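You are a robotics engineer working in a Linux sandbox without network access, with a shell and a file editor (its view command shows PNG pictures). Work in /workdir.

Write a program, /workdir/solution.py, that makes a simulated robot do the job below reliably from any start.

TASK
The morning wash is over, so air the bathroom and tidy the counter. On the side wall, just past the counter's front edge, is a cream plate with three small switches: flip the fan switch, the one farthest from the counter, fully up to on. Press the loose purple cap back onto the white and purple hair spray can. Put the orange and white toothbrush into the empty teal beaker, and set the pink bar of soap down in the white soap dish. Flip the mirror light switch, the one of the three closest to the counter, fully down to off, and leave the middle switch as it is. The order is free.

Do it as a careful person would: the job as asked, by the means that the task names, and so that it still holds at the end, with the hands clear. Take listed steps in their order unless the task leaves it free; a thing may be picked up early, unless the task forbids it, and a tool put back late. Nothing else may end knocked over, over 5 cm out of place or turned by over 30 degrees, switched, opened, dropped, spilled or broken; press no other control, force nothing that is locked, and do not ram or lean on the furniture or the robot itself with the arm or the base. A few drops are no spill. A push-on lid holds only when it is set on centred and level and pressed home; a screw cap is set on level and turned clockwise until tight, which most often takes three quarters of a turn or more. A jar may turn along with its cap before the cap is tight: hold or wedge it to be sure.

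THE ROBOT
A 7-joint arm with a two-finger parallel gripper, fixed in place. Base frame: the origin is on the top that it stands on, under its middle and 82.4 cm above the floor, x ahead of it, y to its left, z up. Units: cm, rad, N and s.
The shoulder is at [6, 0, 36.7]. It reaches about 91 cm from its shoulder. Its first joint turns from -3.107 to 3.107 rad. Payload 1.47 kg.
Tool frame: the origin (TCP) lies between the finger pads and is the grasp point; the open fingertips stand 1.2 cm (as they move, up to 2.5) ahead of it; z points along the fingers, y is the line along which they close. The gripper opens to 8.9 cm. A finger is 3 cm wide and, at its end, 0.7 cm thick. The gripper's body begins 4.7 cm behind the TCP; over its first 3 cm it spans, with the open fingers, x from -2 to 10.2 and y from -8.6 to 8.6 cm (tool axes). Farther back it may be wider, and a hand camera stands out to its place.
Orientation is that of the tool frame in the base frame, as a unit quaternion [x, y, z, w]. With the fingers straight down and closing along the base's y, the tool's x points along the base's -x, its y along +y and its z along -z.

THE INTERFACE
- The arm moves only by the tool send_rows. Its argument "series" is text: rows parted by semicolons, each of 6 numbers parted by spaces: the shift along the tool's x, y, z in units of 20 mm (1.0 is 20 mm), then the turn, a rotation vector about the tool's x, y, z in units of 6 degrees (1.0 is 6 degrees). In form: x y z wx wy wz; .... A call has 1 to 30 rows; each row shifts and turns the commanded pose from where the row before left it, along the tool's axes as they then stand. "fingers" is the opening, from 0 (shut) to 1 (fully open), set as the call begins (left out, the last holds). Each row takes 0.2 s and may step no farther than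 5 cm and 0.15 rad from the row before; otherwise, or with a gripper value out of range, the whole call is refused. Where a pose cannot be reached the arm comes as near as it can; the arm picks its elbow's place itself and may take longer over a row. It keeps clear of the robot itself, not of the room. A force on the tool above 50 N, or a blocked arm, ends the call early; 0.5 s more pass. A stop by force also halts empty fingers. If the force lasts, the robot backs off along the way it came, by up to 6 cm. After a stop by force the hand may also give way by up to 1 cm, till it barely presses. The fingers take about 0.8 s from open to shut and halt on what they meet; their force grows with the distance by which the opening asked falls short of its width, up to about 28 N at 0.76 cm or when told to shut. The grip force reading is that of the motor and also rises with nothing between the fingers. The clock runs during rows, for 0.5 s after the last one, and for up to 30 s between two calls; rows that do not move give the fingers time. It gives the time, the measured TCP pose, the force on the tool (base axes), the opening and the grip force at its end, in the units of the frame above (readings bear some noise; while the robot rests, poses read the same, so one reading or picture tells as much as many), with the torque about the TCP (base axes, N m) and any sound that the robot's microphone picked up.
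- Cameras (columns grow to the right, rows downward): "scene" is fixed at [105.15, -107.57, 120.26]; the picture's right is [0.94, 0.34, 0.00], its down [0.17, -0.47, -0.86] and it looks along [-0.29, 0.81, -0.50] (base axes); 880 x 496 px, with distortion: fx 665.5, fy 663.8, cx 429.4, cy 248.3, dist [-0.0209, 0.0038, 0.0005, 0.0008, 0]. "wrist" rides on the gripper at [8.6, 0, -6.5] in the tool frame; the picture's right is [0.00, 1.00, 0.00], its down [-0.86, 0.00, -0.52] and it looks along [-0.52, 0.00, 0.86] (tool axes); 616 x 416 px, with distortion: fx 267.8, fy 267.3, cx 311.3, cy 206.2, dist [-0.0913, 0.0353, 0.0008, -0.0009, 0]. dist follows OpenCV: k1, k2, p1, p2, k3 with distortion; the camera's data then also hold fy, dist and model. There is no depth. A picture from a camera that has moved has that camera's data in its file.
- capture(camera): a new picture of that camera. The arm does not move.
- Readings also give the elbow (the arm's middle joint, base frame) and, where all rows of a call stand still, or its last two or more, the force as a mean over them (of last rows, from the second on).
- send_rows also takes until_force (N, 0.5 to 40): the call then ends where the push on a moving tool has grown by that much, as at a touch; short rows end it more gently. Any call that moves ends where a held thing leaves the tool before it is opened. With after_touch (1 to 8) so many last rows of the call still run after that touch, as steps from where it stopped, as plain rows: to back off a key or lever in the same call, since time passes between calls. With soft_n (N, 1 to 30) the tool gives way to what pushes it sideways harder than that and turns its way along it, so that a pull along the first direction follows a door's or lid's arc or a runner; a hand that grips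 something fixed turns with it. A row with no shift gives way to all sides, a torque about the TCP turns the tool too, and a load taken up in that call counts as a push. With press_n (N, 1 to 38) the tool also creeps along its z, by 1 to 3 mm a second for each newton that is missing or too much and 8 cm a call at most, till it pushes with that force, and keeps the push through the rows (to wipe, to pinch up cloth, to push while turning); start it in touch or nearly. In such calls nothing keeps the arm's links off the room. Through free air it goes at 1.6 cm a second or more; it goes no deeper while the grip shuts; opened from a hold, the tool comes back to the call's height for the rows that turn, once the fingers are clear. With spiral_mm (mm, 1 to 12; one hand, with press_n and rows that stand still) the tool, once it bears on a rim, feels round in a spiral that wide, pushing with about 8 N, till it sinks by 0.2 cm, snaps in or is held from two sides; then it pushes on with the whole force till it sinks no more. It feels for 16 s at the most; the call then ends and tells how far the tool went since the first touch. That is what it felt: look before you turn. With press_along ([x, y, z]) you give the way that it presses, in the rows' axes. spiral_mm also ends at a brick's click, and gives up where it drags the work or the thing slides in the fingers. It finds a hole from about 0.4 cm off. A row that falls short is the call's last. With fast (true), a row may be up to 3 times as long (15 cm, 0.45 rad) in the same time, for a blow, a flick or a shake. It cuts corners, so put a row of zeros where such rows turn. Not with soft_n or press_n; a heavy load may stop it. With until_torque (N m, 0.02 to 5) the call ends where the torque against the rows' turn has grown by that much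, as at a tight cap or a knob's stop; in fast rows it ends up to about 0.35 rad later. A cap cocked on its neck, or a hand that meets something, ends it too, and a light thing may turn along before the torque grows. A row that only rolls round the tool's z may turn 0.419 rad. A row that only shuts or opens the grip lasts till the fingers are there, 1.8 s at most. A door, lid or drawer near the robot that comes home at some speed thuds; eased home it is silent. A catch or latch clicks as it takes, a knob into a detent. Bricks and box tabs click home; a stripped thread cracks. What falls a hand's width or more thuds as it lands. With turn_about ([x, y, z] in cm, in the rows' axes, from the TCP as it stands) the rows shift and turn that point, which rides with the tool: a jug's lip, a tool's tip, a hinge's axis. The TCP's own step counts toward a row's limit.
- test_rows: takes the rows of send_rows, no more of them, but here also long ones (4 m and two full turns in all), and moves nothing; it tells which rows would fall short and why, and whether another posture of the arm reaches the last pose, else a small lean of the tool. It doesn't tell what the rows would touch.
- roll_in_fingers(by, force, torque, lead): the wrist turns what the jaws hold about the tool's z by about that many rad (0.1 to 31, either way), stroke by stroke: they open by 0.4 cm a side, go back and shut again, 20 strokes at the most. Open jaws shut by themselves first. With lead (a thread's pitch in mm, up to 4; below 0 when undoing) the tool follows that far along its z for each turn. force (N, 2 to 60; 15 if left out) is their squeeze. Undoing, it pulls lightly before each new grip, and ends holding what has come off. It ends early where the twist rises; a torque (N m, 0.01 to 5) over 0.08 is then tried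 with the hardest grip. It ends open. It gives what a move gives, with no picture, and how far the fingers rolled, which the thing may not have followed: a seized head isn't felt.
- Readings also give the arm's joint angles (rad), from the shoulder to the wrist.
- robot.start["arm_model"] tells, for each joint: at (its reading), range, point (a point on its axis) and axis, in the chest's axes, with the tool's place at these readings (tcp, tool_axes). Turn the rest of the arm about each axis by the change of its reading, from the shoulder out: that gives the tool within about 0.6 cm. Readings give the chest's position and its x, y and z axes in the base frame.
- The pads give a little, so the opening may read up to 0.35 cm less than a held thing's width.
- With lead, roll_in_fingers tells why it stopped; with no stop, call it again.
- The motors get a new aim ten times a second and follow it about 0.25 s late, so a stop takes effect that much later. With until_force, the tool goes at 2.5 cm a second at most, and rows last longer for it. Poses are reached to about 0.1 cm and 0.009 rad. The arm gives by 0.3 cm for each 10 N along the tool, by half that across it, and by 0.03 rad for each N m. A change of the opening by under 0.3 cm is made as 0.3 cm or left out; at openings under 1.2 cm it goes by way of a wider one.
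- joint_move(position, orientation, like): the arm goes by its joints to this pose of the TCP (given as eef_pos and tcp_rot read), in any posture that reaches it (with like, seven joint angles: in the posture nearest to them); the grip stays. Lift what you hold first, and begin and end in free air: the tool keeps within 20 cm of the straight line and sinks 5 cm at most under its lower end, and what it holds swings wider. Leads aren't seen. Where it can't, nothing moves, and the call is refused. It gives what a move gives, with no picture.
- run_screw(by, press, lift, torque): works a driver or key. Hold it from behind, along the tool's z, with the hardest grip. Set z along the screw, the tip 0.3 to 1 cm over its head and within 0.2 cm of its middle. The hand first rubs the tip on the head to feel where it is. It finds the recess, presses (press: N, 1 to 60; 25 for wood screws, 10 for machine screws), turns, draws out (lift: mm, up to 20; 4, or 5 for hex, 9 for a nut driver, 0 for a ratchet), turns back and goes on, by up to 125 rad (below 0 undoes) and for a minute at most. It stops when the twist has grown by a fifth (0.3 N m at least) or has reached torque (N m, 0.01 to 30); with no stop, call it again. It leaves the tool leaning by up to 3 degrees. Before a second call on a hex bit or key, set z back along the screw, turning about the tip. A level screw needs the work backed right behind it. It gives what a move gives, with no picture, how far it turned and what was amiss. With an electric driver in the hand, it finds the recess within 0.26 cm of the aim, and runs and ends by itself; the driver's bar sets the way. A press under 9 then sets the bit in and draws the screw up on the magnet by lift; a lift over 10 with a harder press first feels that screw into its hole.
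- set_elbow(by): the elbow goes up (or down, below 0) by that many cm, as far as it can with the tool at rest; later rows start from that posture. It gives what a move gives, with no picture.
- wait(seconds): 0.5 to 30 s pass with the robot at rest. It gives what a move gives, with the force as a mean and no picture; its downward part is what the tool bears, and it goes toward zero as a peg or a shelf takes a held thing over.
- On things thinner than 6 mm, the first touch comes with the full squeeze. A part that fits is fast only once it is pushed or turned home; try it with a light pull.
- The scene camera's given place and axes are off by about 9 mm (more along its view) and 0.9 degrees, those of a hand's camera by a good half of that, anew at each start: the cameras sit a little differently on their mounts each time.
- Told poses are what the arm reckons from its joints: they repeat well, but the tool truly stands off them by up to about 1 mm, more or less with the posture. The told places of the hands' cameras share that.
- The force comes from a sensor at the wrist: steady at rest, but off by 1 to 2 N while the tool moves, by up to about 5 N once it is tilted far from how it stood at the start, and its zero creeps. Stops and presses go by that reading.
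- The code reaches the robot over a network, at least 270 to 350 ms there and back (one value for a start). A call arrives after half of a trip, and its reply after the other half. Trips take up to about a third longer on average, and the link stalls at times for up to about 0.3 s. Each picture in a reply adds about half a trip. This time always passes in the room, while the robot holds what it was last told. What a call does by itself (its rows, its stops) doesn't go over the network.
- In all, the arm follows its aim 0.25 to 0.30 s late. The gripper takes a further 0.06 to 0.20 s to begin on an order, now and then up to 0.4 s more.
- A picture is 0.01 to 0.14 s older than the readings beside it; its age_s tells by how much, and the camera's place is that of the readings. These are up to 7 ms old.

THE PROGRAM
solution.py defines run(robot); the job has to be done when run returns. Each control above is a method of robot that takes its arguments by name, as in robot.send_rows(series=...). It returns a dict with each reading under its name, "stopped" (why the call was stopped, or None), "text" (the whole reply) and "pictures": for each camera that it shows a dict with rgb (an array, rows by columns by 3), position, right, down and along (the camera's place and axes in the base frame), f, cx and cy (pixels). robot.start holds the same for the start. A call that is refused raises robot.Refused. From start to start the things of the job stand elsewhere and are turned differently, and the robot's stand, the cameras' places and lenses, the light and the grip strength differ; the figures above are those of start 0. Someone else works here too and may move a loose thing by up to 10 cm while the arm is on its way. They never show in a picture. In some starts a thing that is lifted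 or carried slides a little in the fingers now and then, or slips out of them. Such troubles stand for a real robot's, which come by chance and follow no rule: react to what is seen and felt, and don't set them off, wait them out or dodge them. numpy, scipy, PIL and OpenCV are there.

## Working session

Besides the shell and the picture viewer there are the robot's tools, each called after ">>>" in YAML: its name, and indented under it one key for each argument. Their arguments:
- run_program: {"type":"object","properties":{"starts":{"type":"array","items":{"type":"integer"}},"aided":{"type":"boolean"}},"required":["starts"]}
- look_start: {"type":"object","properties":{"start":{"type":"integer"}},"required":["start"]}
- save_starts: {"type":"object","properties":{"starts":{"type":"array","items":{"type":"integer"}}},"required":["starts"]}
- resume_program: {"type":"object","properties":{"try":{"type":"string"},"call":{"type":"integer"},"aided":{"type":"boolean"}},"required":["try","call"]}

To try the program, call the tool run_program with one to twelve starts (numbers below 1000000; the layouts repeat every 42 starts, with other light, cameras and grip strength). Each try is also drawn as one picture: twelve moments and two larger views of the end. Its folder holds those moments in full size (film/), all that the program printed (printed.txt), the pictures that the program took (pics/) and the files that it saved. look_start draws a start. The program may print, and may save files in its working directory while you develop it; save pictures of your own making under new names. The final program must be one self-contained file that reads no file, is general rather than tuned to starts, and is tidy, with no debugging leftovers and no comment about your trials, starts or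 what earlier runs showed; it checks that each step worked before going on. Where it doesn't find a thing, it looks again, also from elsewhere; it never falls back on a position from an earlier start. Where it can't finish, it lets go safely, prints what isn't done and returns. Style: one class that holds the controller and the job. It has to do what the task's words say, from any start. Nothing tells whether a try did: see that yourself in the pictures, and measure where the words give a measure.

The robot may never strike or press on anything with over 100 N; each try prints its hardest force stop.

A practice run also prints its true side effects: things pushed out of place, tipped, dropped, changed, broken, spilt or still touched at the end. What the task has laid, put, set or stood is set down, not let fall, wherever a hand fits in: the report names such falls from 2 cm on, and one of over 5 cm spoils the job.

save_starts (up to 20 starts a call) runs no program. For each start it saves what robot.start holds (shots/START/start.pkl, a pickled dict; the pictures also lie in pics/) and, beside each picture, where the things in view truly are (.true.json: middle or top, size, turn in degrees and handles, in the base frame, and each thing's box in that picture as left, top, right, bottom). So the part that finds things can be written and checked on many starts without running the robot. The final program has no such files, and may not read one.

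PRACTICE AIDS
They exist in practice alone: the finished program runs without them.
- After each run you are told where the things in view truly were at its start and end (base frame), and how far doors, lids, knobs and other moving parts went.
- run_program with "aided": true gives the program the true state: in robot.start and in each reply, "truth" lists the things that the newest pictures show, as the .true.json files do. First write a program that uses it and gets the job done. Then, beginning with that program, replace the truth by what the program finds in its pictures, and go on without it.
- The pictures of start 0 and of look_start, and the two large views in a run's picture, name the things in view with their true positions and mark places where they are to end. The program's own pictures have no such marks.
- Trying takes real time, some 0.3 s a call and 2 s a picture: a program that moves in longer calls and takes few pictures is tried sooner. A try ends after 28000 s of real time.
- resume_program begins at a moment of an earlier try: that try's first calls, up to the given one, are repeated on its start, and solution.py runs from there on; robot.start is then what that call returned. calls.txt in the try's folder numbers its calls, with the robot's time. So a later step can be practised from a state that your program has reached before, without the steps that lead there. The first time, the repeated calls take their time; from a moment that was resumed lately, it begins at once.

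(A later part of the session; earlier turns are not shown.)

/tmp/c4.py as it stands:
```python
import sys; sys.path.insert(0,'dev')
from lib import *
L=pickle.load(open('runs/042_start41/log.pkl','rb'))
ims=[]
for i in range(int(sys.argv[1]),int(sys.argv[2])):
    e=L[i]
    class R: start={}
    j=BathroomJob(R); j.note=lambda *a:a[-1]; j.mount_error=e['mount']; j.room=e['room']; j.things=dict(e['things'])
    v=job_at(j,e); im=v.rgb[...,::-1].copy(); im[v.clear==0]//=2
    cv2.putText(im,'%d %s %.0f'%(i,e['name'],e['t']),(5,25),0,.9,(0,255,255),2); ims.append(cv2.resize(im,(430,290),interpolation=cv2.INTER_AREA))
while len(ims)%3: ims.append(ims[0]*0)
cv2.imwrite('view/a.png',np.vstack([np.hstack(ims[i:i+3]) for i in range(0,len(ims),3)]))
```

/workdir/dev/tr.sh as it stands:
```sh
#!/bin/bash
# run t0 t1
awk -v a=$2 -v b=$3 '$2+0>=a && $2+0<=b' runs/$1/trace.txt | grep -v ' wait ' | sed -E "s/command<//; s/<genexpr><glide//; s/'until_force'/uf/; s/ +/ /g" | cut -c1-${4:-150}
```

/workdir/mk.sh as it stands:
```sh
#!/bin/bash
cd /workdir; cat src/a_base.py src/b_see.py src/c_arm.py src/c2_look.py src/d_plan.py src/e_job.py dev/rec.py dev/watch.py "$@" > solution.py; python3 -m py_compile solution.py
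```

>>> run_program:
  starts: [1000,1001,1002,1003,1004,1005,1006,1007,1011,1013,1015,1016]
  aided: true

```text
start 1000: the program ran to its end; ended at 778 s after 440 calls; force stops 0; side effects: none; picture: runs/043_start1000/film.png
truly, at the start (base frame, cm): fan switch middle [92.0, 40.2, 32.0], turned to -26.0 degrees (shut -26.0, open 26.0); hair spray can middle [66.3, 55.2, 7.7], turned 134.0 degrees; toothbrush middle [42.8, 33.9, 0.8], turned 33.0 degrees; tooth beaker middle [46.0, 52.4, 5.0], turned -124.0 degrees; bar of soap middle [23.2, 17.2, 1.5], turned -104.0 degrees; soap dish middle [32.5, 38.2, 1.2], turned 45.0 degrees; mirror light switch middle [85.5, 46.7, 33.2], turned to 26.0 degrees (shut -26.0, open 26.0)
truly, at the end (base frame, cm): fan switch middle [92.0, 40.2, 32.0], turned to -26.0 degrees (shut -26.0, open 26.0); hair spray can middle [66.2, 55.1, 7.7], turned 134.0 degrees; toothbrush middle [45.6, 50.6, 9.0], turned 62.0 degrees; tooth beaker middle [44.5, 49.1, 5.0], turned -124.0 degrees; bar of soap middle [32.6, 38.0, 2.4], turned -135.0 degrees; soap dish middle [32.5, 38.2, 1.2], turned 45.0 degrees; mirror light switch middle [85.5, 46.7, 33.2], turned to 26.0 degrees (shut -26.0, open 26.0); lid middle [66.2, 55.1, 14.4], turned -129.0 degrees; hairbrush middle [24.0, 44.6, 2.0], turned 49.0 degrees; hair dryer middle [11.3, 56.0, 2.6], turned -9.0 degrees; hair dryer plug middle [50.9, 79.2, 19.6], turned -45.0 degrees; hair dryer cord middle [31.5, 71.8, 1.8]; dryer nozzle middle [10.4, 44.0, 2.8], turned -9.0 degrees; top right drawer middle [44.6, 55.8, -15.2], slid to 0.0 (shut 0.0, open 42.0); hair dryer switch middle [10.1, 59.0, 2.3], slid to -0.0 (shut 0.0, open 3.0)
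truly, parts that move: fan switch turns from -26 (shut) to 26 (open) degrees: -26 at the start, -26 to -26 on the way, -26 at the end; mirror light switch turns from -26 (shut) to 26 (open) degrees: 26 at the start, 26 to 26 on the way, 26 at the end; hair dryer switch slides from 0 (shut) to 30 (open) mm: -0 at the start, -0 to -0 on the way, -0 at the end; ceiling light switch turns from -26 (shut) to 26 (open) degrees: 26 at the start, 26 to 26 on the way, 26 at the end; right cupboard door turns from 0 (shut) to 105 (open) degrees: 0 at the start, 0 to 0 on the way, 0 at the end; top right drawer slides from 0 (shut) to 420 (open) mm: 0 at the start, 0 to 0 on the way, 0 at the end; middle right drawer slides from 0 (shut) to 420 (open) mm: 0 at the start, 0 to 0 on the way, 0 at the end
slide drop home
The job is done.

start 1001: the program ran to its end; ended at 626 s after 361 calls; force stops 0; side effects: none; picture: runs/043_start1001/film.png
truly, at the start (base frame, cm): fan switch middle [88.4, 29.6, 32.0], turned to -26.0 degrees (shut -26.0, open 26.0); hair spray can middle [40.9, 32.8, 7.7], turned -167.0 degrees; toothbrush middle [32.2, 10.7, 0.8], turned 92.0 degrees; tooth beaker middle [45.1, 41.9, 5.0], turned 45.0 degrees; bar of soap middle [22.6, -0.2, 1.5], turned -52.0 degrees; soap dish middle [29.0, 27.6, 1.2], turned 45.0 degrees; mirror light switch middle [81.9, 36.1, 33.2], turned to 26.0 degrees (shut -26.0, open 26.0)
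truly, at the end (base frame, cm): fan switch middle [88.4, 29.6, 32.0], turned to -26.0 degrees (shut -26.0, open 26.0); hair spray can middle [40.5, 32.7, 7.7], turned -167.0 degrees; toothbrush middle [44.9, 43.7, 9.0], turned 89.0 degrees; tooth beaker middle [45.0, 41.8, 5.0], turned 47.0 degrees; bar of soap middle [17.9, -2.9, 1.5], turned -58.0 degrees; soap dish middle [29.0, 27.6, 1.2], turned 45.0 degrees; mirror light switch middle [81.9, 36.1, 33.2], turned to 26.0 degrees (shut -26.0, open 26.0); lid middle [40.5, 32.7, 14.4], turned -92.0 degrees; hair dryer plug middle [47.4, 68.6, 19.6], turned -45.0 degrees; hairbrush middle [20.4, 34.0, 2.0], turned 49.0 degrees; ceiling light switch middle [85.2, 32.8, 33.2], turned to 26.0 degrees (shut -26.0, open 26.0); hair dryer cord middle [27.9, 61.2, 1.8]; top right drawer middle [41.0, 45.2, -15.2], slid to 0.0 (shut 0.0, open 42.0); hair dryer middle [7.8, 45.4, 2.6], turned -9.0 degrees
truly, parts that move: fan switch turns from -26 (shut) to 26 (open) degrees: -26 at the start, -26 to -26 on the way, -26 at the end; mirror light switch turns from -26 (shut) to 26 (open) degrees: 26 at the start, 26 to 26 on the way, 26 at the end; hair dryer switch slides from 0 (shut) to 30 (open) mm: -0 at the start, -0 to -0 on the way, -0 at the end; ceiling light switch turns from -26 (shut) to 26 (open) degrees: 26 at the start, 26 to 26 on the way, 26 at the end; top right drawer slides from 0 (shut) to 420 (open) mm: 0 at the start, 0 to 0 on the way, 0 at the end; right cupboard door turns from 0 (shut) to 105 (open) degrees: 0 at the start, 0 to 0 on the way, 0 at the end; middle right drawer slides from 0 (shut) to 420 (open) mm: 0 at the start, 0 to 0 on the way, 0 at the end; toothbrush button slides from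 0 (shut) to 2 (open) mm: -0 at the start, -0 to -0 on the way, -0 at the end
home drop slide
Not done: the soap is not in its dish: the hand has no room to bring the soap to the dish.

start 1002: the program ran to its end; ended at 696 s after 405 calls; force stops 0; side effects: none; picture: runs/043_start1002/film.png
truly, at the start (base frame, cm): fan switch middle [93.4, -36.6, 32.0], turned to -26.0 degrees (shut -26.0, open 26.0); hair spray can middle [86.7, -10.5, 7.7], turned -32.0 degrees; toothbrush middle [68.3, -9.6, 0.8], turned 18.0 degrees; tooth beaker middle [70.0, 4.0, 5.0], turned -134.0 degrees; bar of soap middle [25.2, -4.2, 1.5], turned -153.0 degrees; soap dish middle [42.8, -2.9, 1.2], turned 50.0 degrees; mirror light switch middle [93.4, -27.4, 33.2], turned to 26.0 degrees (shut -26.0, open 26.0)
truly, at the end (base frame, cm): fan switch middle [93.4, -36.6, 32.0], turned to -26.0 degrees (shut -26.0, open 26.0); hair spray can middle [86.7, -10.6, 7.7], turned -33.0 degrees; toothbrush middle [63.0, 3.2, 9.0], turned -23.0 degrees; tooth beaker middle [61.3, 4.0, 5.0], turned -130.0 degrees; bar of soap middle [43.0, -3.0, 2.4], turned -130.0 degrees; soap dish middle [42.8, -2.9, 1.2], turned 50.0 degrees; mirror light switch middle [93.4, -27.4, 33.2], turned to 26.0 degrees (shut -26.0, open 26.0); hairbrush middle [48.5, 14.6, 2.0], turned 4.0 degrees; dryer nozzle middle [38.5, 23.7, 2.8], turned -54.0 degrees; hair dryer middle [47.6, 31.6, 2.6], turned -54.0 degrees; refill cap middle [35.0, 38.5, 18.9], turned -6.0 degrees; comb middle [22.0, 25.5, 0.2], turned -7.0 degrees; hair dryer switch middle [48.8, 34.6, 2.3], slid to -0.0 (shut 0.0, open 3.0)
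truly, parts that move: fan switch turns from -26 (shut) to 26 (open) degrees: -26 at the start, -26 to -26 on the way, -26 at the end; mirror light switch turns from -26 (shut) to 26 (open) degrees: 26 at the start, 26 to 26 on the way, 26 at the end; hair dryer switch slides from 0 (shut) to 30 (open) mm: -0 at the start, -0 to -0 on the way, -0 at the end; ceiling light switch turns from -26 (shut) to 26 (open) degrees: 26 at the start, 26 to 26 on the way, 26 at the end; top right drawer slides from 0 (shut) to 420 (open) mm: 0 at the start, 0 to 0 on the way, 0 at the end; right cupboard door turns from 0 (shut) to 105 (open) degrees: 0 at the start, 0 to 0 on the way, 0 at the end; middle right drawer slides from 0 (shut) to 420 (open) mm: 0 at the start, 0 to 0 on the way, 0 at the end; shampoo bottle flip lid turns from 0 (shut) to 150 (open) degrees: -0 at the start, -0 to -0 on the way, -0 at the end
home drop drop
The job is done.

start 1003: the program ran to its end; ended at 413 s after 229 calls; force stops 0; side effects: none; picture: runs/043_start1003/film.png
truly, at the start (base frame, cm): fan switch middle [92.0, 40.2, 32.0], turned to -26.0 degrees (shut -26.0, open 26.0); hair spray can middle [63.6, 58.5, 7.7], turned 8.0 degrees; toothbrush middle [65.1, 45.3, 0.8], turned -132.0 degrees; tooth beaker middle [43.3, 56.0, 5.0], turned 104.0 degrees; bar of soap middle [24.5, 14.6, 1.5], turned 72.0 degrees; soap dish middle [32.5, 38.2, 1.2], turned 45.0 degrees; mirror light switch middle [85.5, 46.7, 33.2], turned to 26.0 degrees (shut -26.0, open 26.0)
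truly, at the end (base frame, cm): fan switch middle [92.0, 40.2, 32.0], turned to -26.0 degrees (shut -26.0, open 26.0); hair spray can middle [63.6, 58.5, 7.7], turned 8.0 degrees; toothbrush middle [31.4, 64.3, 1.4], turned 140.0 degrees; tooth beaker middle [43.2, 55.8, 5.0], turned 105.0 degrees; bar of soap middle [32.6, 38.1, 2.4], turned 44.0 degrees; soap dish middle [32.5, 38.2, 1.2], turned 45.0 degrees; mirror light switch middle [85.5, 46.7, 33.2], turned to 26.0 degrees (shut -26.0, open 26.0); hairbrush middle [24.0, 44.6, 2.0], turned 49.0 degrees; hair dryer middle [11.3, 56.0, 2.6], turned -9.0 degrees; hair dryer cord middle [31.5, 71.8, 1.8]; hair dryer plug middle [50.9, 79.2, 19.6], turned -45.0 degrees; lid middle [58.0, 62.3, 2.4], turned -179.0 degrees; hair dryer switch middle [10.1, 59.0, 2.3], slid to -0.0 (shut 0.0, open 3.0); dryer nozzle middle [10.4, 44.0, 2.8], turned -9.0 degrees; refill cap middle [-2.5, 52.0, 18.9], turned 39.0 degrees; top right drawer middle [44.6, 55.8, -15.2], slid to 0.0 (shut 0.0, open 42.0)
truly, parts that move: fan switch turns from -26 (shut) to 26 (open) degrees: -26 at the start, -26 to -26 on the way, -26 at the end; mirror light switch turns from -26 (shut) to 26 (open) degrees: 26 at the start, 26 to 26 on the way, 26 at the end; hair dryer switch slides from 0 (shut) to 30 (open) mm: -0 at the start, -0 to -0 on the way, -0 at the end; ceiling light switch turns from -26 (shut) to 26 (open) degrees: 26 at the start, 26 to 26 on the way, 26 at the end; right cupboard door turns from 0 (shut) to 105 (open) degrees: 0 at the start, 0 to 0 on the way, 0 at the end; top right drawer slides from 0 (shut) to 420 (open) mm: 0 at the start, 0 to 0 on the way, 0 at the end; middle right drawer slides from 0 (shut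) to 420 (open) mm: 0 at the start, 0 to 0 on the way, 0 at the end; toothbrush button slides from 0 (shut) to 2 (open) mm: -0 at the start, -0 to -0 on the way, -0 at the end
home drop home
Not done: the cap is not on the can: the hand has no room to bring the cap to the can.
Not done: the toothbrush is not in the beaker: the hand has no room to bring the brush to the beaker.

start 1004: the program ran to its end; ended at 439 s after 256 calls; force stops 0; side effects: soap bar tipped; picture: runs/043_start1004/film.png
truly, at the start (base frame, cm): fan switch middle [93.4, -36.6, 32.0], turned to -26.0 degrees (shut -26.0, open 26.0); hair spray can middle [70.0, -0.9, 7.7], turned -2.0 degrees; toothbrush middle [61.7, -11.1, 0.8], turned 155.0 degrees; tooth beaker middle [60.7, 3.5, 5.0], turned -44.0 degrees; bar of soap middle [27.6, -6.2, 1.5], turned 123.0 degrees; soap dish middle [43.1, -8.0, 1.2], turned -69.0 degrees; mirror light switch middle [93.4, -27.4, 33.2], turned to 26.0 degrees (shut -26.0, open 26.0); refill cap middle [35.0, 38.5, 18.9], turned -6.0 degrees
truly, at the end (base frame, cm): fan switch middle [93.4, -36.6, 32.0], turned to -26.0 degrees (shut -26.0, open 26.0); hair spray can middle [70.0, -0.9, 7.7], turned -2.0 degrees; toothbrush middle [60.7, 1.7, 9.0], turned -95.0 degrees; tooth beaker middle [60.7, 3.5, 5.0], turned -44.0 degrees; bar of soap middle [43.1, -8.2, 2.4], turned 113.0 degrees; soap dish middle [43.1, -8.0, 1.2], turned -69.0 degrees; mirror light switch middle [93.4, -27.4, 33.2], turned to 26.0 degrees (shut -26.0, open 26.0); lid middle [70.0, -0.9, 14.4], turned 0.0 degrees; hairbrush middle [48.5, 14.6, 2.0], turned 4.0 degrees; hair dryer middle [47.6, 31.6, 2.6], turned -54.0 degrees; dryer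 nozzle middle [38.5, 23.7, 2.8], turned -54.0 degrees; hair dryer plug middle [92.0, 20.0, 19.6], turned -90.0 degrees; hair dryer cord middle [73.0, 28.5, 1.8]; hair dryer switch middle [48.8, 34.6, 2.3], slid to -0.0 (shut 0.0, open 3.0); top right drawer middle [70.9, 7.9, -15.2], slid to 0.0 (shut 0.0, open 42.0)
truly, parts that move: fan switch turns from -26 (shut) to 26 (open) degrees: -26 at the start, -26 to -26 on the way, -26 at the end; mirror light switch turns from -26 (shut) to 26 (open) degrees: 26 at the start, 26 to 26 on the way, 26 at the end; shampoo bottle flip lid turns from 0 (shut) to 150 (open) degrees: -0 at the start, -0 to -0 on the way, -0 at the end; hair dryer switch slides from 0 (shut) to 30 (open) mm: -0 at the start, -0 to -0 on the way, -0 at the end; ceiling light switch turns from -26 (shut) to 26 (open) degrees: 26 at the start, 26 to 26 on the way, 26 at the end; right cupboard door turns from 0 (shut) to 105 (open) degrees: 0 at the start, 0 to 0 on the way, 0 at the end; left cupboard door turns from 0 (shut) to 105 (open) degrees: 0 at the start, 0 to 0 on the way, 0 at the end; top right drawer slides from 0 (shut) to 420 (open) mm: 0 at the start, 0 to 0 on the way, 0 at the end
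drop slide drop
The job is done.

start 1005: the program ran to its end; ended at 690 s after 395 calls; force stops 0; side effects: none; picture: runs/043_start1005/film.png
truly, at the start (base frame, cm): fan switch middle [29.6, -88.4, 32.0], turned to -26.0 degrees (shut -26.0, open 26.0); hair spray can middle [38.8, -63.6, 7.7], turned -104.0 degrees; toothbrush middle [36.1, -46.4, 0.8], turned -82.0 degrees; tooth beaker middle [51.8, -59.4, 5.0], turned 111.0 degrees; bar of soap middle [9.5, -18.0, 1.5], turned -103.0 degrees; soap dish middle [20.0, -26.6, 1.2], turned -160.0 degrees; mirror light switch middle [36.1, -81.9, 33.2], turned to 26.0 degrees (shut -26.0, open 26.0)
truly, at the end (base frame, cm): fan switch middle [29.6, -88.4, 32.0], turned to -26.0 degrees (shut -26.0, open 26.0); hair spray can middle [39.0, -63.8, 7.7], turned -105.0 degrees; toothbrush middle [53.4, -60.9, 9.4], turned -41.0 degrees; tooth beaker middle [51.8, -59.4, 5.0], turned 111.0 degrees; bar of soap middle [20.0, -26.7, 2.4], turned -160.0 degrees; soap dish middle [20.0, -26.6, 1.2], turned -160.0 degrees; mirror light switch middle [36.1, -81.9, 33.2], turned to 26.0 degrees (shut -26.0, open 26.0); lid middle [39.0, -63.8, 14.4], turned -120.0 degrees; ceiling light switch middle [32.9, -85.1, 33.2], turned to 26.0 degrees (shut -26.0, open 26.0); hair dryer cord middle [61.2, -27.9, 1.8]; hairbrush middle [34.0, -20.4, 2.0], turned -41.0 degrees; top right drawer middle [45.2, -41.0, -15.2], slid to 0.0 (shut 0.0, open 42.0)
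truly, parts that move: fan switch turns from -26 (shut) to 26 (open) degrees: -26 at the start, -26 to -26 on the way, -26 at the end; mirror light switch turns from -26 (shut) to 26 (open) degrees: 26 at the start, 26 to 26 on the way, 26 at the end; hair dryer switch slides from 0 (shut) to 30 (open) mm: -0 at the start, -0 to -0 on the way, -0 at the end; ceiling light switch turns from -26 (shut) to 26 (open) degrees: 26 at the start, 26 to 26 on the way, 26 at the end; top right drawer slides from 0 (shut) to 420 (open) mm: 0 at the start, 0 to 0 on the way, 0 at the end; right cupboard door turns from 0 (shut) to 105 (open) degrees: 0 at the start, 0 to 0 on the way, 0 at the end; middle right drawer slides from 0 (shut) to 420 (open) mm: 0 at the start, 0 to 0 on the way, 0 at the end
drop drop slide
The job is done.

start 1006: the program ran to its end; ended at 988 s after 547 calls; force stops 0; side effects: none; picture: runs/043_start1006/film.png
truly, at the start (base frame, cm): fan switch middle [92.0, 40.2, 32.0], turned to -26.0 degrees (shut -26.0, open 26.0); hair spray can middle [67.0, 56.8, 7.7], turned 9.0 degrees; toothbrush middle [59.9, 43.6, 0.8], turned -145.0 degrees; tooth beaker middle [42.7, 57.3, 5.0], turned 71.0 degrees; bar of soap middle [13.9, 24.2, 1.5], turned -5.0 degrees; soap dish middle [40.5, 32.2, 1.2], turned 170.0 degrees; mirror light switch middle [85.5, 46.7, 33.2], turned to 26.0 degrees (shut -26.0, open 26.0)
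truly, at the end (base frame, cm): fan switch middle [92.0, 40.2, 32.0], turned to -26.0 degrees (shut -26.0, open 26.0); hair spray can middle [67.1, 56.8, 7.7], turned 10.0 degrees; toothbrush middle [41.3, 58.4, 9.0], turned 142.0 degrees; tooth beaker middle [42.7, 57.2, 5.0], turned 71.0 degrees; bar of soap middle [40.5, 32.1, 2.5], turned -8.0 degrees; soap dish middle [40.5, 32.2, 1.2], turned 170.0 degrees; mirror light switch middle [85.5, 46.7, 33.2], turned to 26.0 degrees (shut -26.0, open 26.0); hairbrush middle [24.0, 44.6, 2.0], turned 49.0 degrees; hair dryer plug middle [50.9, 79.2, 19.6], turned -45.0 degrees; hair dryer cord middle [31.5, 71.8, 1.8]; lid middle [67.1, 56.8, 14.4], turned -42.0 degrees; hair dryer middle [11.3, 56.0, 2.6], turned -9.0 degrees; hair dryer switch middle [10.1, 59.0, 2.3], slid to -0.0 (shut 0.0, open 3.0); dryer nozzle middle [10.4, 44.0, 2.8], turned -9.0 degrees; top right drawer middle [44.6, 55.8, -15.2], slid to 0.0 (shut 0.0, open 42.0); toothbrush head middle [17.9, 86.8, 20.4], turned 45.0 degrees
truly, parts that move: fan switch turns from -26 (shut) to 26 (open) degrees: -26 at the start, -26 to -26 on the way, -26 at the end; mirror light switch turns from -26 (shut) to 26 (open) degrees: 26 at the start, 26 to 26 on the way, 26 at the end; ceiling light switch turns from -26 (shut) to 26 (open) degrees: 26 at the start, 26 to 26 on the way, 26 at the end; right cupboard door turns from 0 (shut) to 105 (open) degrees: 0 at the start, 0 to 0 on the way, 0 at the end; top right drawer slides from 0 (shut) to 420 (open) mm: 0 at the start, 0 to 0 on the way, 0 at the end; hair dryer switch slides from 0 (shut) to 30 (open) mm: -0 at the start, -0 to -0 on the way, -0 at the end; middle right drawer slides from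 0 (shut) to 420 (open) mm: 0 at the start, 0 to 0 on the way, 0 at the end; toothbrush button slides from 0 (shut) to 2 (open) mm: -0 at the start, -0 to -0 on the way, -0 at the end
drop drop drop
The job is done.

start 1007: the program ran to its end; ended at 717 s after 434 calls; force stops 0; side effects: toothbrush b on the floor; picture: runs/043_start1007/film.png
truly, at the start (base frame, cm): fan switch middle [88.4, 36.6, 32.0], turned to -26.0 degrees (shut -26.0, open 26.0); hair spray can middle [55.0, 56.8, 7.7], turned -30.0 degrees; toothbrush middle [54.4, 42.8, 0.8], turned 64.0 degrees; tooth beaker middle [42.0, 45.0, 5.0], turned 115.0 degrees; bar of soap middle [20.4, 17.3, 1.5], turned 75.0 degrees; soap dish middle [35.4, 24.0, 1.2], turned 6.0 degrees; mirror light switch middle [81.9, 43.1, 33.2], turned to 26.0 degrees (shut -26.0, open 26.0)
truly, at the end (base frame, cm): fan switch middle [88.4, 36.6, 32.0], turned to -26.0 degrees (shut -26.0, open 26.0); hair spray can middle [55.1, 56.7, 7.7], turned -30.0 degrees; tooth beaker middle [42.0, 45.0, 5.0], turned 115.0 degrees; bar of soap middle [35.5, 23.9, 2.4], turned 6.0 degrees; soap dish middle [35.4, 24.0, 1.2], turned 6.0 degrees; mirror light switch middle [81.9, 43.1, 33.2], turned to 26.0 degrees (shut -26.0, open 26.0); refill cap middle [-6.0, 48.4, 18.9], turned 39.0 degrees; dryer nozzle middle [6.9, 40.4, 2.8], turned -9.0 degrees; hair dryer middle [7.8, 52.5, 2.6], turned -9.0 degrees; hairbrush middle [20.4, 41.1, 2.0], turned 49.0 degrees; soap refill bottle middle [-6.0, 48.4, 9.8], turned 39.0 degrees; hair dryer switch middle [6.5, 55.5, 2.3], slid to -0.0 (shut 0.0, open 3.0); comb middle [-6.0, 30.1, 0.2], turned 38.0 degrees; lid middle [-15.5,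 39.6, 9.1], turned 45.0 degrees; multivitamin bottle middle [-15.5, 39.6, 4.8], turned 45.0 degrees; shampoo bottle flip lid middle [-17.3, 55.5, 20.0], turned to -0.0 degrees (shut 0.0, open 150.0)
truly, parts that move: fan switch turns from -26 (shut) to 26 (open) degrees: -26 at the start, -26 to -26 on the way, -26 at the end; mirror light switch turns from -26 (shut) to 26 (open) degrees: 26 at the start, 26 to 26 on the way, 26 at the end; ceiling light switch turns from -26 (shut) to 26 (open) degrees: 26 at the start, 26 to 26 on the way, 26 at the end; hair dryer switch slides from 0 (shut) to 30 (open) mm: -0 at the start, -0 to -0 on the way, -0 at the end; right cupboard door turns from 0 (shut) to 105 (open) degrees: 0 at the start, 0 to 0 on the way, 0 at the end; top right drawer slides from 0 (shut) to 420 (open) mm: 0 at the start, 0 to 0 on the way, 0 at the end; middle right drawer slides from 0 (shut) to 420 (open) mm: 0 at the start, 0 to 0 on the way, 0 at the end; toothbrush button slides from 0 (shut) to 2 (open) mm: -0 at the start, -0 to -0 on the way, -0 at the end
home drop drop
Not done: the toothbrush is not in the beaker: the brush is not to be seen.

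start 1011: the program ran to its end; ended at 572 s after 326 calls; force stops 0; side effects: none; picture: runs/043_start1011/film.png
truly, at the start (base frame, cm): fan switch middle [88.4, 36.6, 32.0], turned to -26.0 degrees (shut -26.0, open 26.0); hair spray can middle [59.0, 55.4, 7.7], turned -173.0 degrees; toothbrush middle [50.4, 39.9, 0.8], turned 137.0 degrees; tooth beaker middle [38.9, 50.2, 5.0], turned 45.0 degrees; bar of soap middle [19.6, 21.0, 1.5], turned -55.0 degrees; soap dish middle [29.0, 34.6, 1.2], turned 45.0 degrees; mirror light switch middle [81.9, 43.1, 33.2], turned to 26.0 degrees (shut -26.0, open 26.0)
truly, at the end (base frame, cm): fan switch middle [88.4, 36.6, 32.0], turned to -26.0 degrees (shut -26.0, open 26.0); hair spray can middle [59.0, 55.0, 7.7], turned -173.0 degrees; toothbrush middle [37.5, 51.3, 9.0], turned 143.0 degrees; tooth beaker middle [38.9, 50.2, 5.0], turned 45.0 degrees; bar of soap middle [29.0, 34.5, 2.4], turned -135.0 degrees; soap dish middle [29.0, 34.6, 1.2], turned 45.0 degrees; mirror light switch middle [81.9, 43.1, 33.2], turned to 26.0 degrees (shut -26.0, open 26.0); hairbrush middle [20.4, 41.1, 2.0], turned 49.0 degrees; lid middle [59.0, 55.0, 14.4], turned 45.0 degrees; hair dryer middle [7.8, 52.5, 2.6], turned -9.0 degrees; hair dryer cord middle [28.0, 68.3, 1.8]; hair dryer plug middle [47.4, 75.6, 19.6], turned -45.0 degrees; dryer nozzle middle [6.9, 40.4, 2.8], turned -9.0 degrees; hair dryer switch middle [6.5, 55.5, 2.3], slid to -0.0 (shut 0.0, open 3.0); top right drawer middle [41.0, 52.2, -15.2], slid to 0.0 (shut 0.0, open 42.0); refill cap middle [-6.0, 48.4, 18.9], turned 39.0 degrees
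truly, parts that move: fan switch turns from -26 (shut) to 26 (open) degrees: -26 at the start, -26 to -26 on the way, -26 at the end; mirror light switch turns from -26 (shut) to 26 (open) degrees: 26 at the start, 26 to 26 on the way, 26 at the end; ceiling light switch turns from -26 (shut) to 26 (open) degrees: 26 at the start, 26 to 26 on the way, 26 at the end; hair dryer switch slides from 0 (shut) to 30 (open) mm: -0 at the start, -0 to -0 on the way, -0 at the end; top right drawer slides from 0 (shut) to 420 (open) mm: 0 at the start, 0 to 0 on the way, 0 at the end; right cupboard door turns from 0 (shut) to 105 (open) degrees: 0 at the start, 0 to 0 on the way, 0 at the end; shampoo bottle flip lid turns from 0 (shut) to 150 (open) degrees: -0 at the start, -0 to -0 on the way, -0 at the end; middle right drawer slides from 0 (shut) to 420 (open) mm: 0 at the start, 0 to 0 on the way, 0 at the end
drop slide drop
The job is done.

start 1013: the program ran to its end; ended at 824 s after 479 calls; force stops 0; side effects: none; picture: runs/043_start1013/film.png
truly, at the start (base frame, cm): fan switch middle [88.4, 29.6, 32.0], turned to -26.0 degrees (shut -26.0, open 26.0); hair spray can middle [55.9, 40.2, 7.7], turned 28.0 degrees; toothbrush middle [46.4, 26.4, 0.8], turned -174.0 degrees; tooth beaker middle [40.1, 45.0, 5.0], turned -166.0 degrees; bar of soap middle [24.3, 4.1, 1.5], turned -39.0 degrees; soap dish middle [29.0, 27.6, 1.2], turned 45.0 degrees; mirror light switch middle [81.9, 36.1, 33.2], turned to 26.0 degrees (shut -26.0, open 26.0)
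truly, at the end (base frame, cm): fan switch middle [88.4, 29.6, 32.0], turned to -26.0 degrees (shut -26.0, open 26.0); hair spray can middle [55.7, 39.9, 7.7], turned 28.0 degrees; toothbrush middle [38.6, 46.2, 9.0], turned 142.0 degrees; tooth beaker middle [40.1, 45.0, 5.0], turned -166.0 degrees; bar of soap middle [29.0, 27.7, 2.4], turned 45.0 degrees; soap dish middle [28.9, 27.6, 1.2], turned 45.0 degrees; mirror light switch middle [81.9, 36.1, 33.2], turned to 26.0 degrees (shut -26.0, open 26.0); lid middle [55.7, 39.9, 14.4], turned 173.0 degrees; hair dryer plug middle [47.4, 68.6, 19.6], turned -45.0 degrees; hair dryer cord middle [27.9, 61.2, 1.8]; hairbrush middle [20.4, 34.0, 2.0], turned 49.0 degrees; hair dryer middle [7.8, 45.4, 2.6], turned -9.0 degrees; toothbrush charger plug middle [33.2, 82.7, 19.6], turned -45.0 degrees; toothbrush head middle [14.4, 76.2, 20.4], turned 45.0 degrees; top right drawer middle [41.0, 45.2, -15.2], slid to 0.0 (shut 0.0, open 42.0); toothbrush charger cord middle [26.4, 79.9, 7.4]
truly, parts that move: fan switch turns from -26 (shut) to 26 (open) degrees: -26 at the start, -26 to -26 on the way, -26 at the end; mirror light switch turns from -26 (shut) to 26 (open) degrees: 26 at the start, 26 to 26 on the way, 26 at the end; hair dryer switch slides from 0 (shut) to 30 (open) mm: -0 at the start, -0 to -0 on the way, -0 at the end; ceiling light switch turns from -26 (shut) to 26 (open) degrees: 26 at the start, 26 to 26 on the way, 26 at the end; top right drawer slides from 0 (shut) to 420 (open) mm: 0 at the start, 0 to 0 on the way, 0 at the end; right cupboard door turns from 0 (shut) to 105 (open) degrees: 0 at the start, 0 to 0 on the way, 0 at the end; middle right drawer slides from 0 (shut) to 420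 (open) mm: 0 at the start, 0 to 0 on the way, 0 at the end; toothbrush button slides from 0 (shut) to 2 (open) mm: -0 at the start, -0 to -0 on the way, -0 at the end
drop slide drop
The job is done.

start 1015: the program ran to its end; ended at 645 s after 363 calls; force stops 0; side effects: none; picture: runs/043_start1015/film.png
truly, at the start (base frame, cm): fan switch middle [91.9, 40.2, 32.0], turned to -26.0 degrees (shut -26.0, open 26.0); hair spray can middle [61.2, 53.0, 7.7], turned 5.0 degrees; toothbrush middle [51.6, 40.3, 0.8], turned 45.0 degrees; tooth beaker middle [47.1, 49.4, 5.0], turned 116.0 degrees; bar of soap middle [40.9, 22.2, 1.5], turned -118.0 degrees; soap dish middle [19.7, 20.6, 1.2], turned 158.0 degrees; mirror light switch middle [85.4, 46.7, 33.2], turned to 26.0 degrees (shut -26.0, open 26.0)
truly, at the end (base frame, cm): fan switch middle [91.9, 40.2, 32.0], turned to -26.0 degrees (shut -26.0, open 26.0); hair spray can middle [61.4, 53.1, 7.7], turned 6.0 degrees; toothbrush middle [47.8, 51.0, 9.0], turned 64.0 degrees; tooth beaker middle [47.1, 49.4, 5.0], turned 116.0 degrees; bar of soap middle [19.9, 20.5, 2.5], turned 158.0 degrees; soap dish middle [19.7, 20.6, 1.2], turned 158.0 degrees; mirror light switch middle [85.4, 46.7, 33.2], turned to 26.0 degrees (shut -26.0, open 26.0); lid middle [61.4, 53.1, 14.4], turned 56.0 degrees; hairbrush middle [24.0, 44.6, 2.0], turned 49.0 degrees; hair dryer plug middle [50.9, 79.2, 19.6], turned -45.0 degrees; hair dryer middle [11.3, 56.0, 2.6], turned -9.0 degrees; hair dryer cord middle [31.5, 71.8, 1.8]; top right drawer middle [44.6, 55.8, -15.2], slid to 0.0 (shut 0.0, open 42.0); dryer nozzle middle [10.4, 44.0, 2.8], turned -9.0 degrees; hair dryer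 switch middle [10.0, 59.0, 2.3], slid to -0.0 (shut 0.0, open 3.0); ceiling light switch middle [88.7, 43.4, 33.2], turned to 26.0 degrees (shut -26.0, open 26.0)
truly, parts that move: fan switch turns from -26 (shut) to 26 (open) degrees: -26 at the start, -26 to -26 on the way, -26 at the end; mirror light switch turns from -26 (shut) to 26 (open) degrees: 26 at the start, 26 to 26 on the way, 26 at the end; ceiling light switch turns from -26 (shut) to 26 (open) degrees: 26 at the start, 26 to 26 on the way, 26 at the end; top right drawer slides from 0 (shut) to 420 (open) mm: 0 at the start, 0 to 0 on the way, 0 at the end; right cupboard door turns from 0 (shut) to 105 (open) degrees: 0 at the start, 0 to 0 on the way, 0 at the end; hair dryer switch slides from 0 (shut) to 30 (open) mm: -0 at the start, -0 to -0 on the way, -0 at the end; middle right drawer slides from 0 (shut) to 420 (open) mm: 0 at the start, 0 to 0 on the way, 0 at the end
drop home home
The job is done.

start 1016: the program ran to its end; ended at 543 s after 310 calls; force stops 0; side effects: none; picture: runs/043_start1016/film.png
truly, at the start (base frame, cm): fan switch middle [83.4, -36.6, 32.0], turned to -26.0 degrees (shut -26.0, open 26.0); hair spray can middle [77.7, 0.5, 7.7], turned 30.0 degrees; toothbrush middle [51.6, -10.9, 0.8], turned 4.0 degrees; tooth beaker middle [54.2, 0.7, 5.0], turned -116.0 degrees; bar of soap middle [20.4, 5.7, 1.5], turned 13.0 degrees; soap dish middle [27.3, -10.4, 1.2], turned -124.0 degrees; mirror light switch middle [83.4, -27.4, 33.2], turned to 26.0 degrees (shut -26.0, open 26.0)
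truly, at the end (base frame, cm): fan switch middle [83.4, -36.6, 32.0], turned to -26.0 degrees (shut -26.0, open 26.0); hair spray can middle [77.7, 0.4, 7.7], turned 30.0 degrees; toothbrush middle [56.0, 0.4, 9.0], turned -4.0 degrees; tooth beaker middle [54.2, 0.7, 5.0], turned -116.0 degrees; bar of soap middle [27.4, -10.4, 2.5], turned 57.0 degrees; soap dish middle [27.3, -10.4, 1.2], turned -124.0 degrees; mirror light switch middle [83.4, -27.4, 33.2], turned to 26.0 degrees (shut -26.0, open 26.0); hairbrush middle [38.5, 14.6, 2.0], turned 4.0 degrees; lid middle [77.7, 0.4, 14.4], turned 27.0 degrees; hair dryer middle [37.6, 31.6, 2.6], turned -54.0 degrees; dryer nozzle middle [28.5, 23.7, 2.8], turned -54.0 degrees; hair dryer cord middle [63.0, 28.5, 1.8]; hair dryer plug middle [82.0, 20.0, 19.6], turned -90.0 degrees; top right drawer middle [60.9, 7.9, -15.2], slid to 0.0 (shut 0.0, open 42.0); hair dryer switch middle [38.8, 34.6, 2.3], slid to -0.0 (shut 0.0, open 3.0)
truly, parts that move: fan switch turns from -26 (shut) to 26 (open) degrees: -26 at the start, -26 to -26 on the way, -26 at the end; mirror light switch turns from -26 (shut) to 26 (open) degrees: 26 at the start, 26 to 26 on the way, 26 at the end; hair dryer switch slides from 0 (shut) to 30 (open) mm: -0 at the start, -0 to -0 on the way, -0 at the end; ceiling light switch turns from -26 (shut) to 26 (open) degrees: 26 at the start, 26 to 26 on the way, 26 at the end; top right drawer slides from 0 (shut) to 420 (open) mm: 0 at the start, 0 to 0 on the way, 0 at the end; shampoo bottle flip lid turns from 0 (shut) to 150 (open) degrees: -0 at the start, -0 to -0 on the way, -0 at the end; right cupboard door turns from 0 (shut) to 105 (open) degrees: 0 at the start, 0 to 0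 on the way, 0 at the end; middle right drawer slides from 0 (shut) to 420 (open) mm: 0 at the start, 0 to 0 on the way, 0 at the end
drop drop drop
The job is done.
```

```bash
cd /workdir; for s in 1001 1003 1004 1007; do echo "== $s"; grep "INJ\|SETBACK\|again\|plan \|MOVED\|examine\|off \|sag\|no view" runs/043_start$s/notes.txt | grep -v "pic " | cut -c1-110 | uniq -f1 | head -24; done
```

```text
== 1001
50 plan soap put_home soap 4.84
88 T MOVED soap [-4.7 -2.7  0. ] tilt 0 tcp [-0.09  0.01  5.48]
88 SETBACK the soap is no longer where it was
99 plan soap put_home soap inf
99 SETBACK the hand has no room to bring the soap to the dish
99 plan soap put_home soap inf
99 SETBACK the hand has no room to bring the soap to the dish
99 plan soap put_home soap inf
99 SETBACK the hand has no room to bring the soap to the dish
99 plan soap put_home soap inf
99 SETBACK the hand has no room to bring the soap to the dish
99 plan soap put_home soap inf
99 SETBACK the hand has no room to bring the soap to the dish
99 plan cap put_home cap 0.03
156 INJ drop cap 23.03
161 SETBACK the cap slipped out of the fingers
169 T MOVED cap [-10.7 -11.3   0. ] tilt 180 tcp [-3.16 -5.27 21.88]
201 T MOVED brush [-32.5  51.9   9. ] tilt 81 tcp [-6.37 23.34 28.14]
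210 T MOVED brush [ 32.5 -51.9  -9. ] tilt 0 tcp [ 47.95 -28.59  19.15]
210 examine [0.48 0.38 0.4  0.49 0.79] 6.0
210 plan cap lay_down cap 13.05
306 T MOVED cap [ 0.2 -0.1 -9.4] tilt 90 tcp [ 5.55 -5.13 12.2 ]
336 examine [0.33 0.29 0.89 0.9  0.51] 6.0
336 plan cap lay_down cap 3.77
== 1003
52 plan soap put_home soap 0.46
98 INJ home dish [-2.97 -3.35  0.  ]
105 again the soap slipped out of the fingers
105 SETBACK the soap slipped out of the fingers
108 plan soap put_home soap 0.46
151 again the dish is no longer where it was
188 off 0.07
208 T MOVED soap [ 0.1  0.  -3.9] tilt 0 tcp [-5.05 -2.9  17.71]
208 plan cap lay_down cap 4.74
256 INJ drop cap 23.71
261 SETBACK the cap slipped out of the fingers
264 T MOVED cap [7.1 0.1 0.3] tilt 90 tcp [-0.07 -5.88 21.9 ]
295 examine [0.62 0.49 0.94 0.94 0.57] 6.0
295 plan cap lay_down cap inf
295 SETBACK the hand has no room to bring the cap to the can
295 plan cap lay_down cap inf
295 SETBACK the hand has no room to bring the cap to the can
295 plan cap lay_down cap inf
295 SETBACK the hand has no room to bring the cap to the can
295 plan cap lay_down cap inf
295 SETBACK the hand has no room to bring the cap to the can
295 plan cap lay_down cap inf
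295 SETBACK the hand has no room to bring the cap to the can
295 plan brush put_home brush 0.49
== 1004
56 plan soap put_home soap 0.62
109 INJ drop soap 18.29
114 SETBACK the soap slipped out of the fingers
126 T MOVED soap [-6.7 -3.5  0. ] tilt 180 tcp [ 5.07  2.86 22.48]
126 plan soap put_home soap 1.89
195 off 0.06
214 T MOVED soap [ 0.   0.1 -3.9] tilt 180 tcp [-0.74  0.62 19.06]
214 plan cap put_home cap 0.04
245 INJ slide cap 0.8
265 sag 0.8 0.88 0.34
275 off 0.88
301 T MOVED cap [ 0.1  0.  -3.7] tilt 0 tcp [-5.41  0.    5.9 ]
301 plan brush put_home brush 0.52
338 INJ drop brush 16.74
342 SETBACK the brush slipped out of the fingers
350 T MOVED brush [-3.2  1.4  0. ] tilt 0 tcp [-9.53  4.81 23.18]
350 plan brush put_home brush 0.49
418 off 0.07
438 T MOVED brush [ 0.2 -1.  -0.8] tilt 62 tcp [-0.88 -1.26 15.54]
== 1007
51 plan soap push soap 4.62
117 T MOVED soap [0.4 7.6 0. ] tilt 0 tcp [-5.08 10.86 22.48]
117 plan soap put_home soap 0.28
150 INJ home dish [-8.22 -2.75  0.  ]
162 again the dish is no longer where it was
199 off 0.02
218 T MOVED soap [ 0.  0. -4.] tilt 0 tcp [-0.93 -0.43 18.93]
218 plan cap put_home cap 0.48
267 INJ drop cap 23.0
272 SETBACK the cap slipped out of the fingers
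275 T MOVED cap [-2.5  2.2  0. ] tilt 0 tcp [-3.13 -5.11 21.9 ]
309 examine [0.45 0.4  0.47 0.5  0.83] 6.0
309 plan cap put_home cap 0.04
362 sag 0.0 0.88 0.88
374 off 0.07
401 T MOVED cap [ 0.1  0.2 -4.6] tilt 0 tcp [-2.66 -4.71  4.98]
401 plan brush put_home brush 1.25
445 INJ drop brush 19.17
449 SETBACK the brush slipped out of the fingers
455 T MOVED brush [ 2.2  1.6 -0.1] tilt 96 tcp [-3.43  6.71 23.2 ]
455 plan brush put_home brush 1.77
497 again the brush slipped out of the fingers
497 SETBACK the brush slipped out of the fingers
498 no view brush the arm was stopped on its way
```

```bash
cd /workdir; grep -v "look\|T err" runs/043_start1003/notes.txt | awk '$1>=295' | cut -c1-110 | uniq -f1 | grep -v "pic \|shade\|no room to bring the cap\|plan cap" | head -16; echo; grep -n "slipped" runs/043_start1003/notes.txt; dev/tr.sh 043_start1003 335 372 190 | tail -14; echo; dev/tr.sh 043_start1007 484 505 230
```

```text
295 examine [0.62 0.49 0.94 0.94 0.57] 6.0
295 plan brush put_home brush 0.49
344 touch 0.02
347 gap 0.91
347 INJ home beaker [-4.6   2.42  0.  ]
362 T held brush [ 0.01 -0.1   0.01] 0.37
368 T held brush [-0.02 -0.04  0.05] 0.73
387 off -0.6
387 T held brush [-0.17 -0.02 -0.13] 0.26
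387 teal 10023.14
408 T MOVED brush [-6.6  5.6 -8. ] tilt 2 tcp [-3.57 -4.65 14.6 ]
408 search brush 0.0 0.89 0.94
412 search beaker 0.0 1.09 1.0
412 plan brush put_home brush inf
412 SETBACK the hand has no room to bring the brush to the beaker
412 plan brush put_home brush inf

42:105 again the soap slipped out of the fingers
43:105 SETBACK the soap slipped out of the fingers
133:261 SETBACK the cap slipped out of the fingers
186 338 send {uf: 6} p[61.7 41.5 3.91] q[ 0.52 1.01 0.15 1.63 0.19 0.01 -0.46] F[0.3 0.2 0.2] g2.80 
188 343 send {uf: 3.0} p[61.67 41.44 2.96] q[ 0.52 1.03 0.15 1.62 0.19 -0.02 -0.46] F[0.4 0.1 1. ] g2.80 stopped in row 11: the force on the tool changed by as much as was ask
190 345 set_gap<take send {'fingers': 0.0} p[61.67 41.43 2.96] q[ 0.52 1.03 0.15 1.62 0.19 -0.02 -0.46] F[-0.1 0. 0.7] g0.91 
192 349 send {uf: 15} p[61.65 41.45 5.92] q[ 0.52 0.95 0.15 1.67 0.2 0.02 -0.45] F[-0.1 0.4 0.2] g0.91 
194 353 send p[61.81 41.44 21.96] q[ 0.55 0.6 0.1 1.74 0.18 0.29 -0.37] F[0.4 0.2 0.3] g0.91 
196 356 swing<travel join [0.6 0.56 0.09 1.59 0.33 0.57 0.05] p[59. 45.86 27.36] q[0.61 0.56 0.08 1.59 0.34 0.58 0.05] F[0.3 0. 0. ] g0.91 
197 358 swing<travel join [0.65 0.57 0.09 1.44 0.49 0.85 0.47] p[53.75 50.6 31.37] q[0.64 0.56 0.1 1.45 0.49 0.85 0.47] F[0.3 0.4 0.1] g0.91 
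198 359 swing<travel join [0.7 0.63 0.08 1.29 0.65 1.13 0.89] p[46.72 54.9 33.2 ] q[0.69 0.63 0.09 1.29 0.65 1.13 0.88] F[ 0. -0.2 -0.1] g0.91 
199 361 swing<travel join [0.74 0.73 0.08 1.14 0.81 1.41 1.31] p[38.83 58.14 34.3 ] q[0.7 0.73 0.14 1.15 0.77 1.39 1.32] F[0.1 0.2 0.1] g0.91 
202 367 send {uf: 6} p[38.81 58.1 26.8 ] q[0.73 0.8 0.11 1.24 0.8 1.29 1.21] F[0. 0. 0.4] g0.91 
205 370 send {uf: 6} p[38.81 58.1 26.8 ] q[0.73 0.8 0.12 1.23 0.8 1.29 1.2 ] F[0. 0. 0.3] g0.91 

274 485 send {uf: 3.0} p[58.81 48.71 2.84] q[ 0.65 1.12 0.11 1.32 0.07 0.37 -0.43] F[ 0. -0.5 0.5] g2.79 stopped in row 12: the force on the tool changed by as much as was ask
276 488 set_gap<take send {'fingers': 0.0} p[58.71 48.71 2.83] q[ 0.65 1.12 0.11 1.33 0.07 0.37 -0.43] F[-0.1 -0.2 0.4] g1.60 
278 491 send {uf: 15} p[58.77 48.67 5.83] q[ 0.65 1.04 0.11 1.37 0.07 0.4 -0.42] F[-0.2 -0.4 -0.2] g1.60 
280 496 send p[58.82 48.73 21.83] q[ 0.64 0.75 0.12 1.4 0.06 0.68 -0.38] F[ 0.1 -0.5 -0.4] g1.60 
282 498 swing<travel join [ 0.67 0.53 0.03 1.69 0.18 0.61 -0.48] p[58.84 48.74 21.87] q[ 0.64 0.75 0.12 1.4 0.06 0.67 -0.38] F[-0.1 -0.4 -0.3] g0.00 the held thing left the tool; the commanded pose is now the measured o
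283 499 swing<travel join [ 0.68 0.57 0.07 1.62 0.11 0.63 -0.39] p[54.88 46.86 23.95] q[ 0.68 0.57 0.07 1.62 0.1 0.62 -0.38] F[-0.2 -0.1 -0.3] g0.00 
286 503 swing<travel join [ 0.53 0.09 0.09 2.27 0.47 0.63 -1.3 ] p[43.64 31.95 24. ] q[ 0.53 0.08 0.09 2.28 0.47 0.62 -1.31] F[ 0.2 -0.4 -0.2] g0.00 
```

```bash
cd /workdir; awk '$1>=347 && $1<=390' runs/043_start1003/notes.txt | cut -c1-120; sed -i "s#'runs/042_start41/log.pkl'#'runs/%s/log.pkl'%sys.argv[1]#; s#range(int(sys.argv\[1\]),int(sys.argv\[2\]))#map(int,sys.argv[2:])#" /tmp/c4.py; cp /tmp/c4.py dev/show.py; python3 dev/show.py 043_start1003 $(awk '$1>=347 && $1<=390 && $2=="pic"{print $3}' runs/043_start1003/notes.txt)
```

```text
347 gap 0.91
347 INJ home beaker [-4.6   2.42  0.  ]
362 T held brush [ 0.01 -0.1   0.01] 0.37
362 pic 34 check_plan
362 look beaker 0.0 0.0 [0. 0. 0.]
362 look can 0.0 0.0 [0. 0. 0.]
362 look dish 0.0 0.0 [0. 0. 0.]
362 look cap 0.0 0.0 [0. 0. 0.]
362 T err can 0.12 beaker 5.24 soap 0.12 dish 0.04 cap 2.41
368 T held brush [-0.02 -0.04  0.05] 0.73
368 pic 35 check_plan
368 look beaker 0.2 0.15 [0.55 2.45 0.  ]
368 look can 0.0 0.0 [0. 0. 0.]
368 look dish 0.0 0.0 [0. 0. 0.]
368 look cap 0.0 0.0 [0. 0. 0.]
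368 T err can 0.12 beaker 5.24 soap 0.12 dish 0.04 cap 2.41
387 off -0.6
387 T held brush [-0.17 -0.02 -0.13] 0.26
387 pic 36 check_beaker
387 teal 10023.14
```

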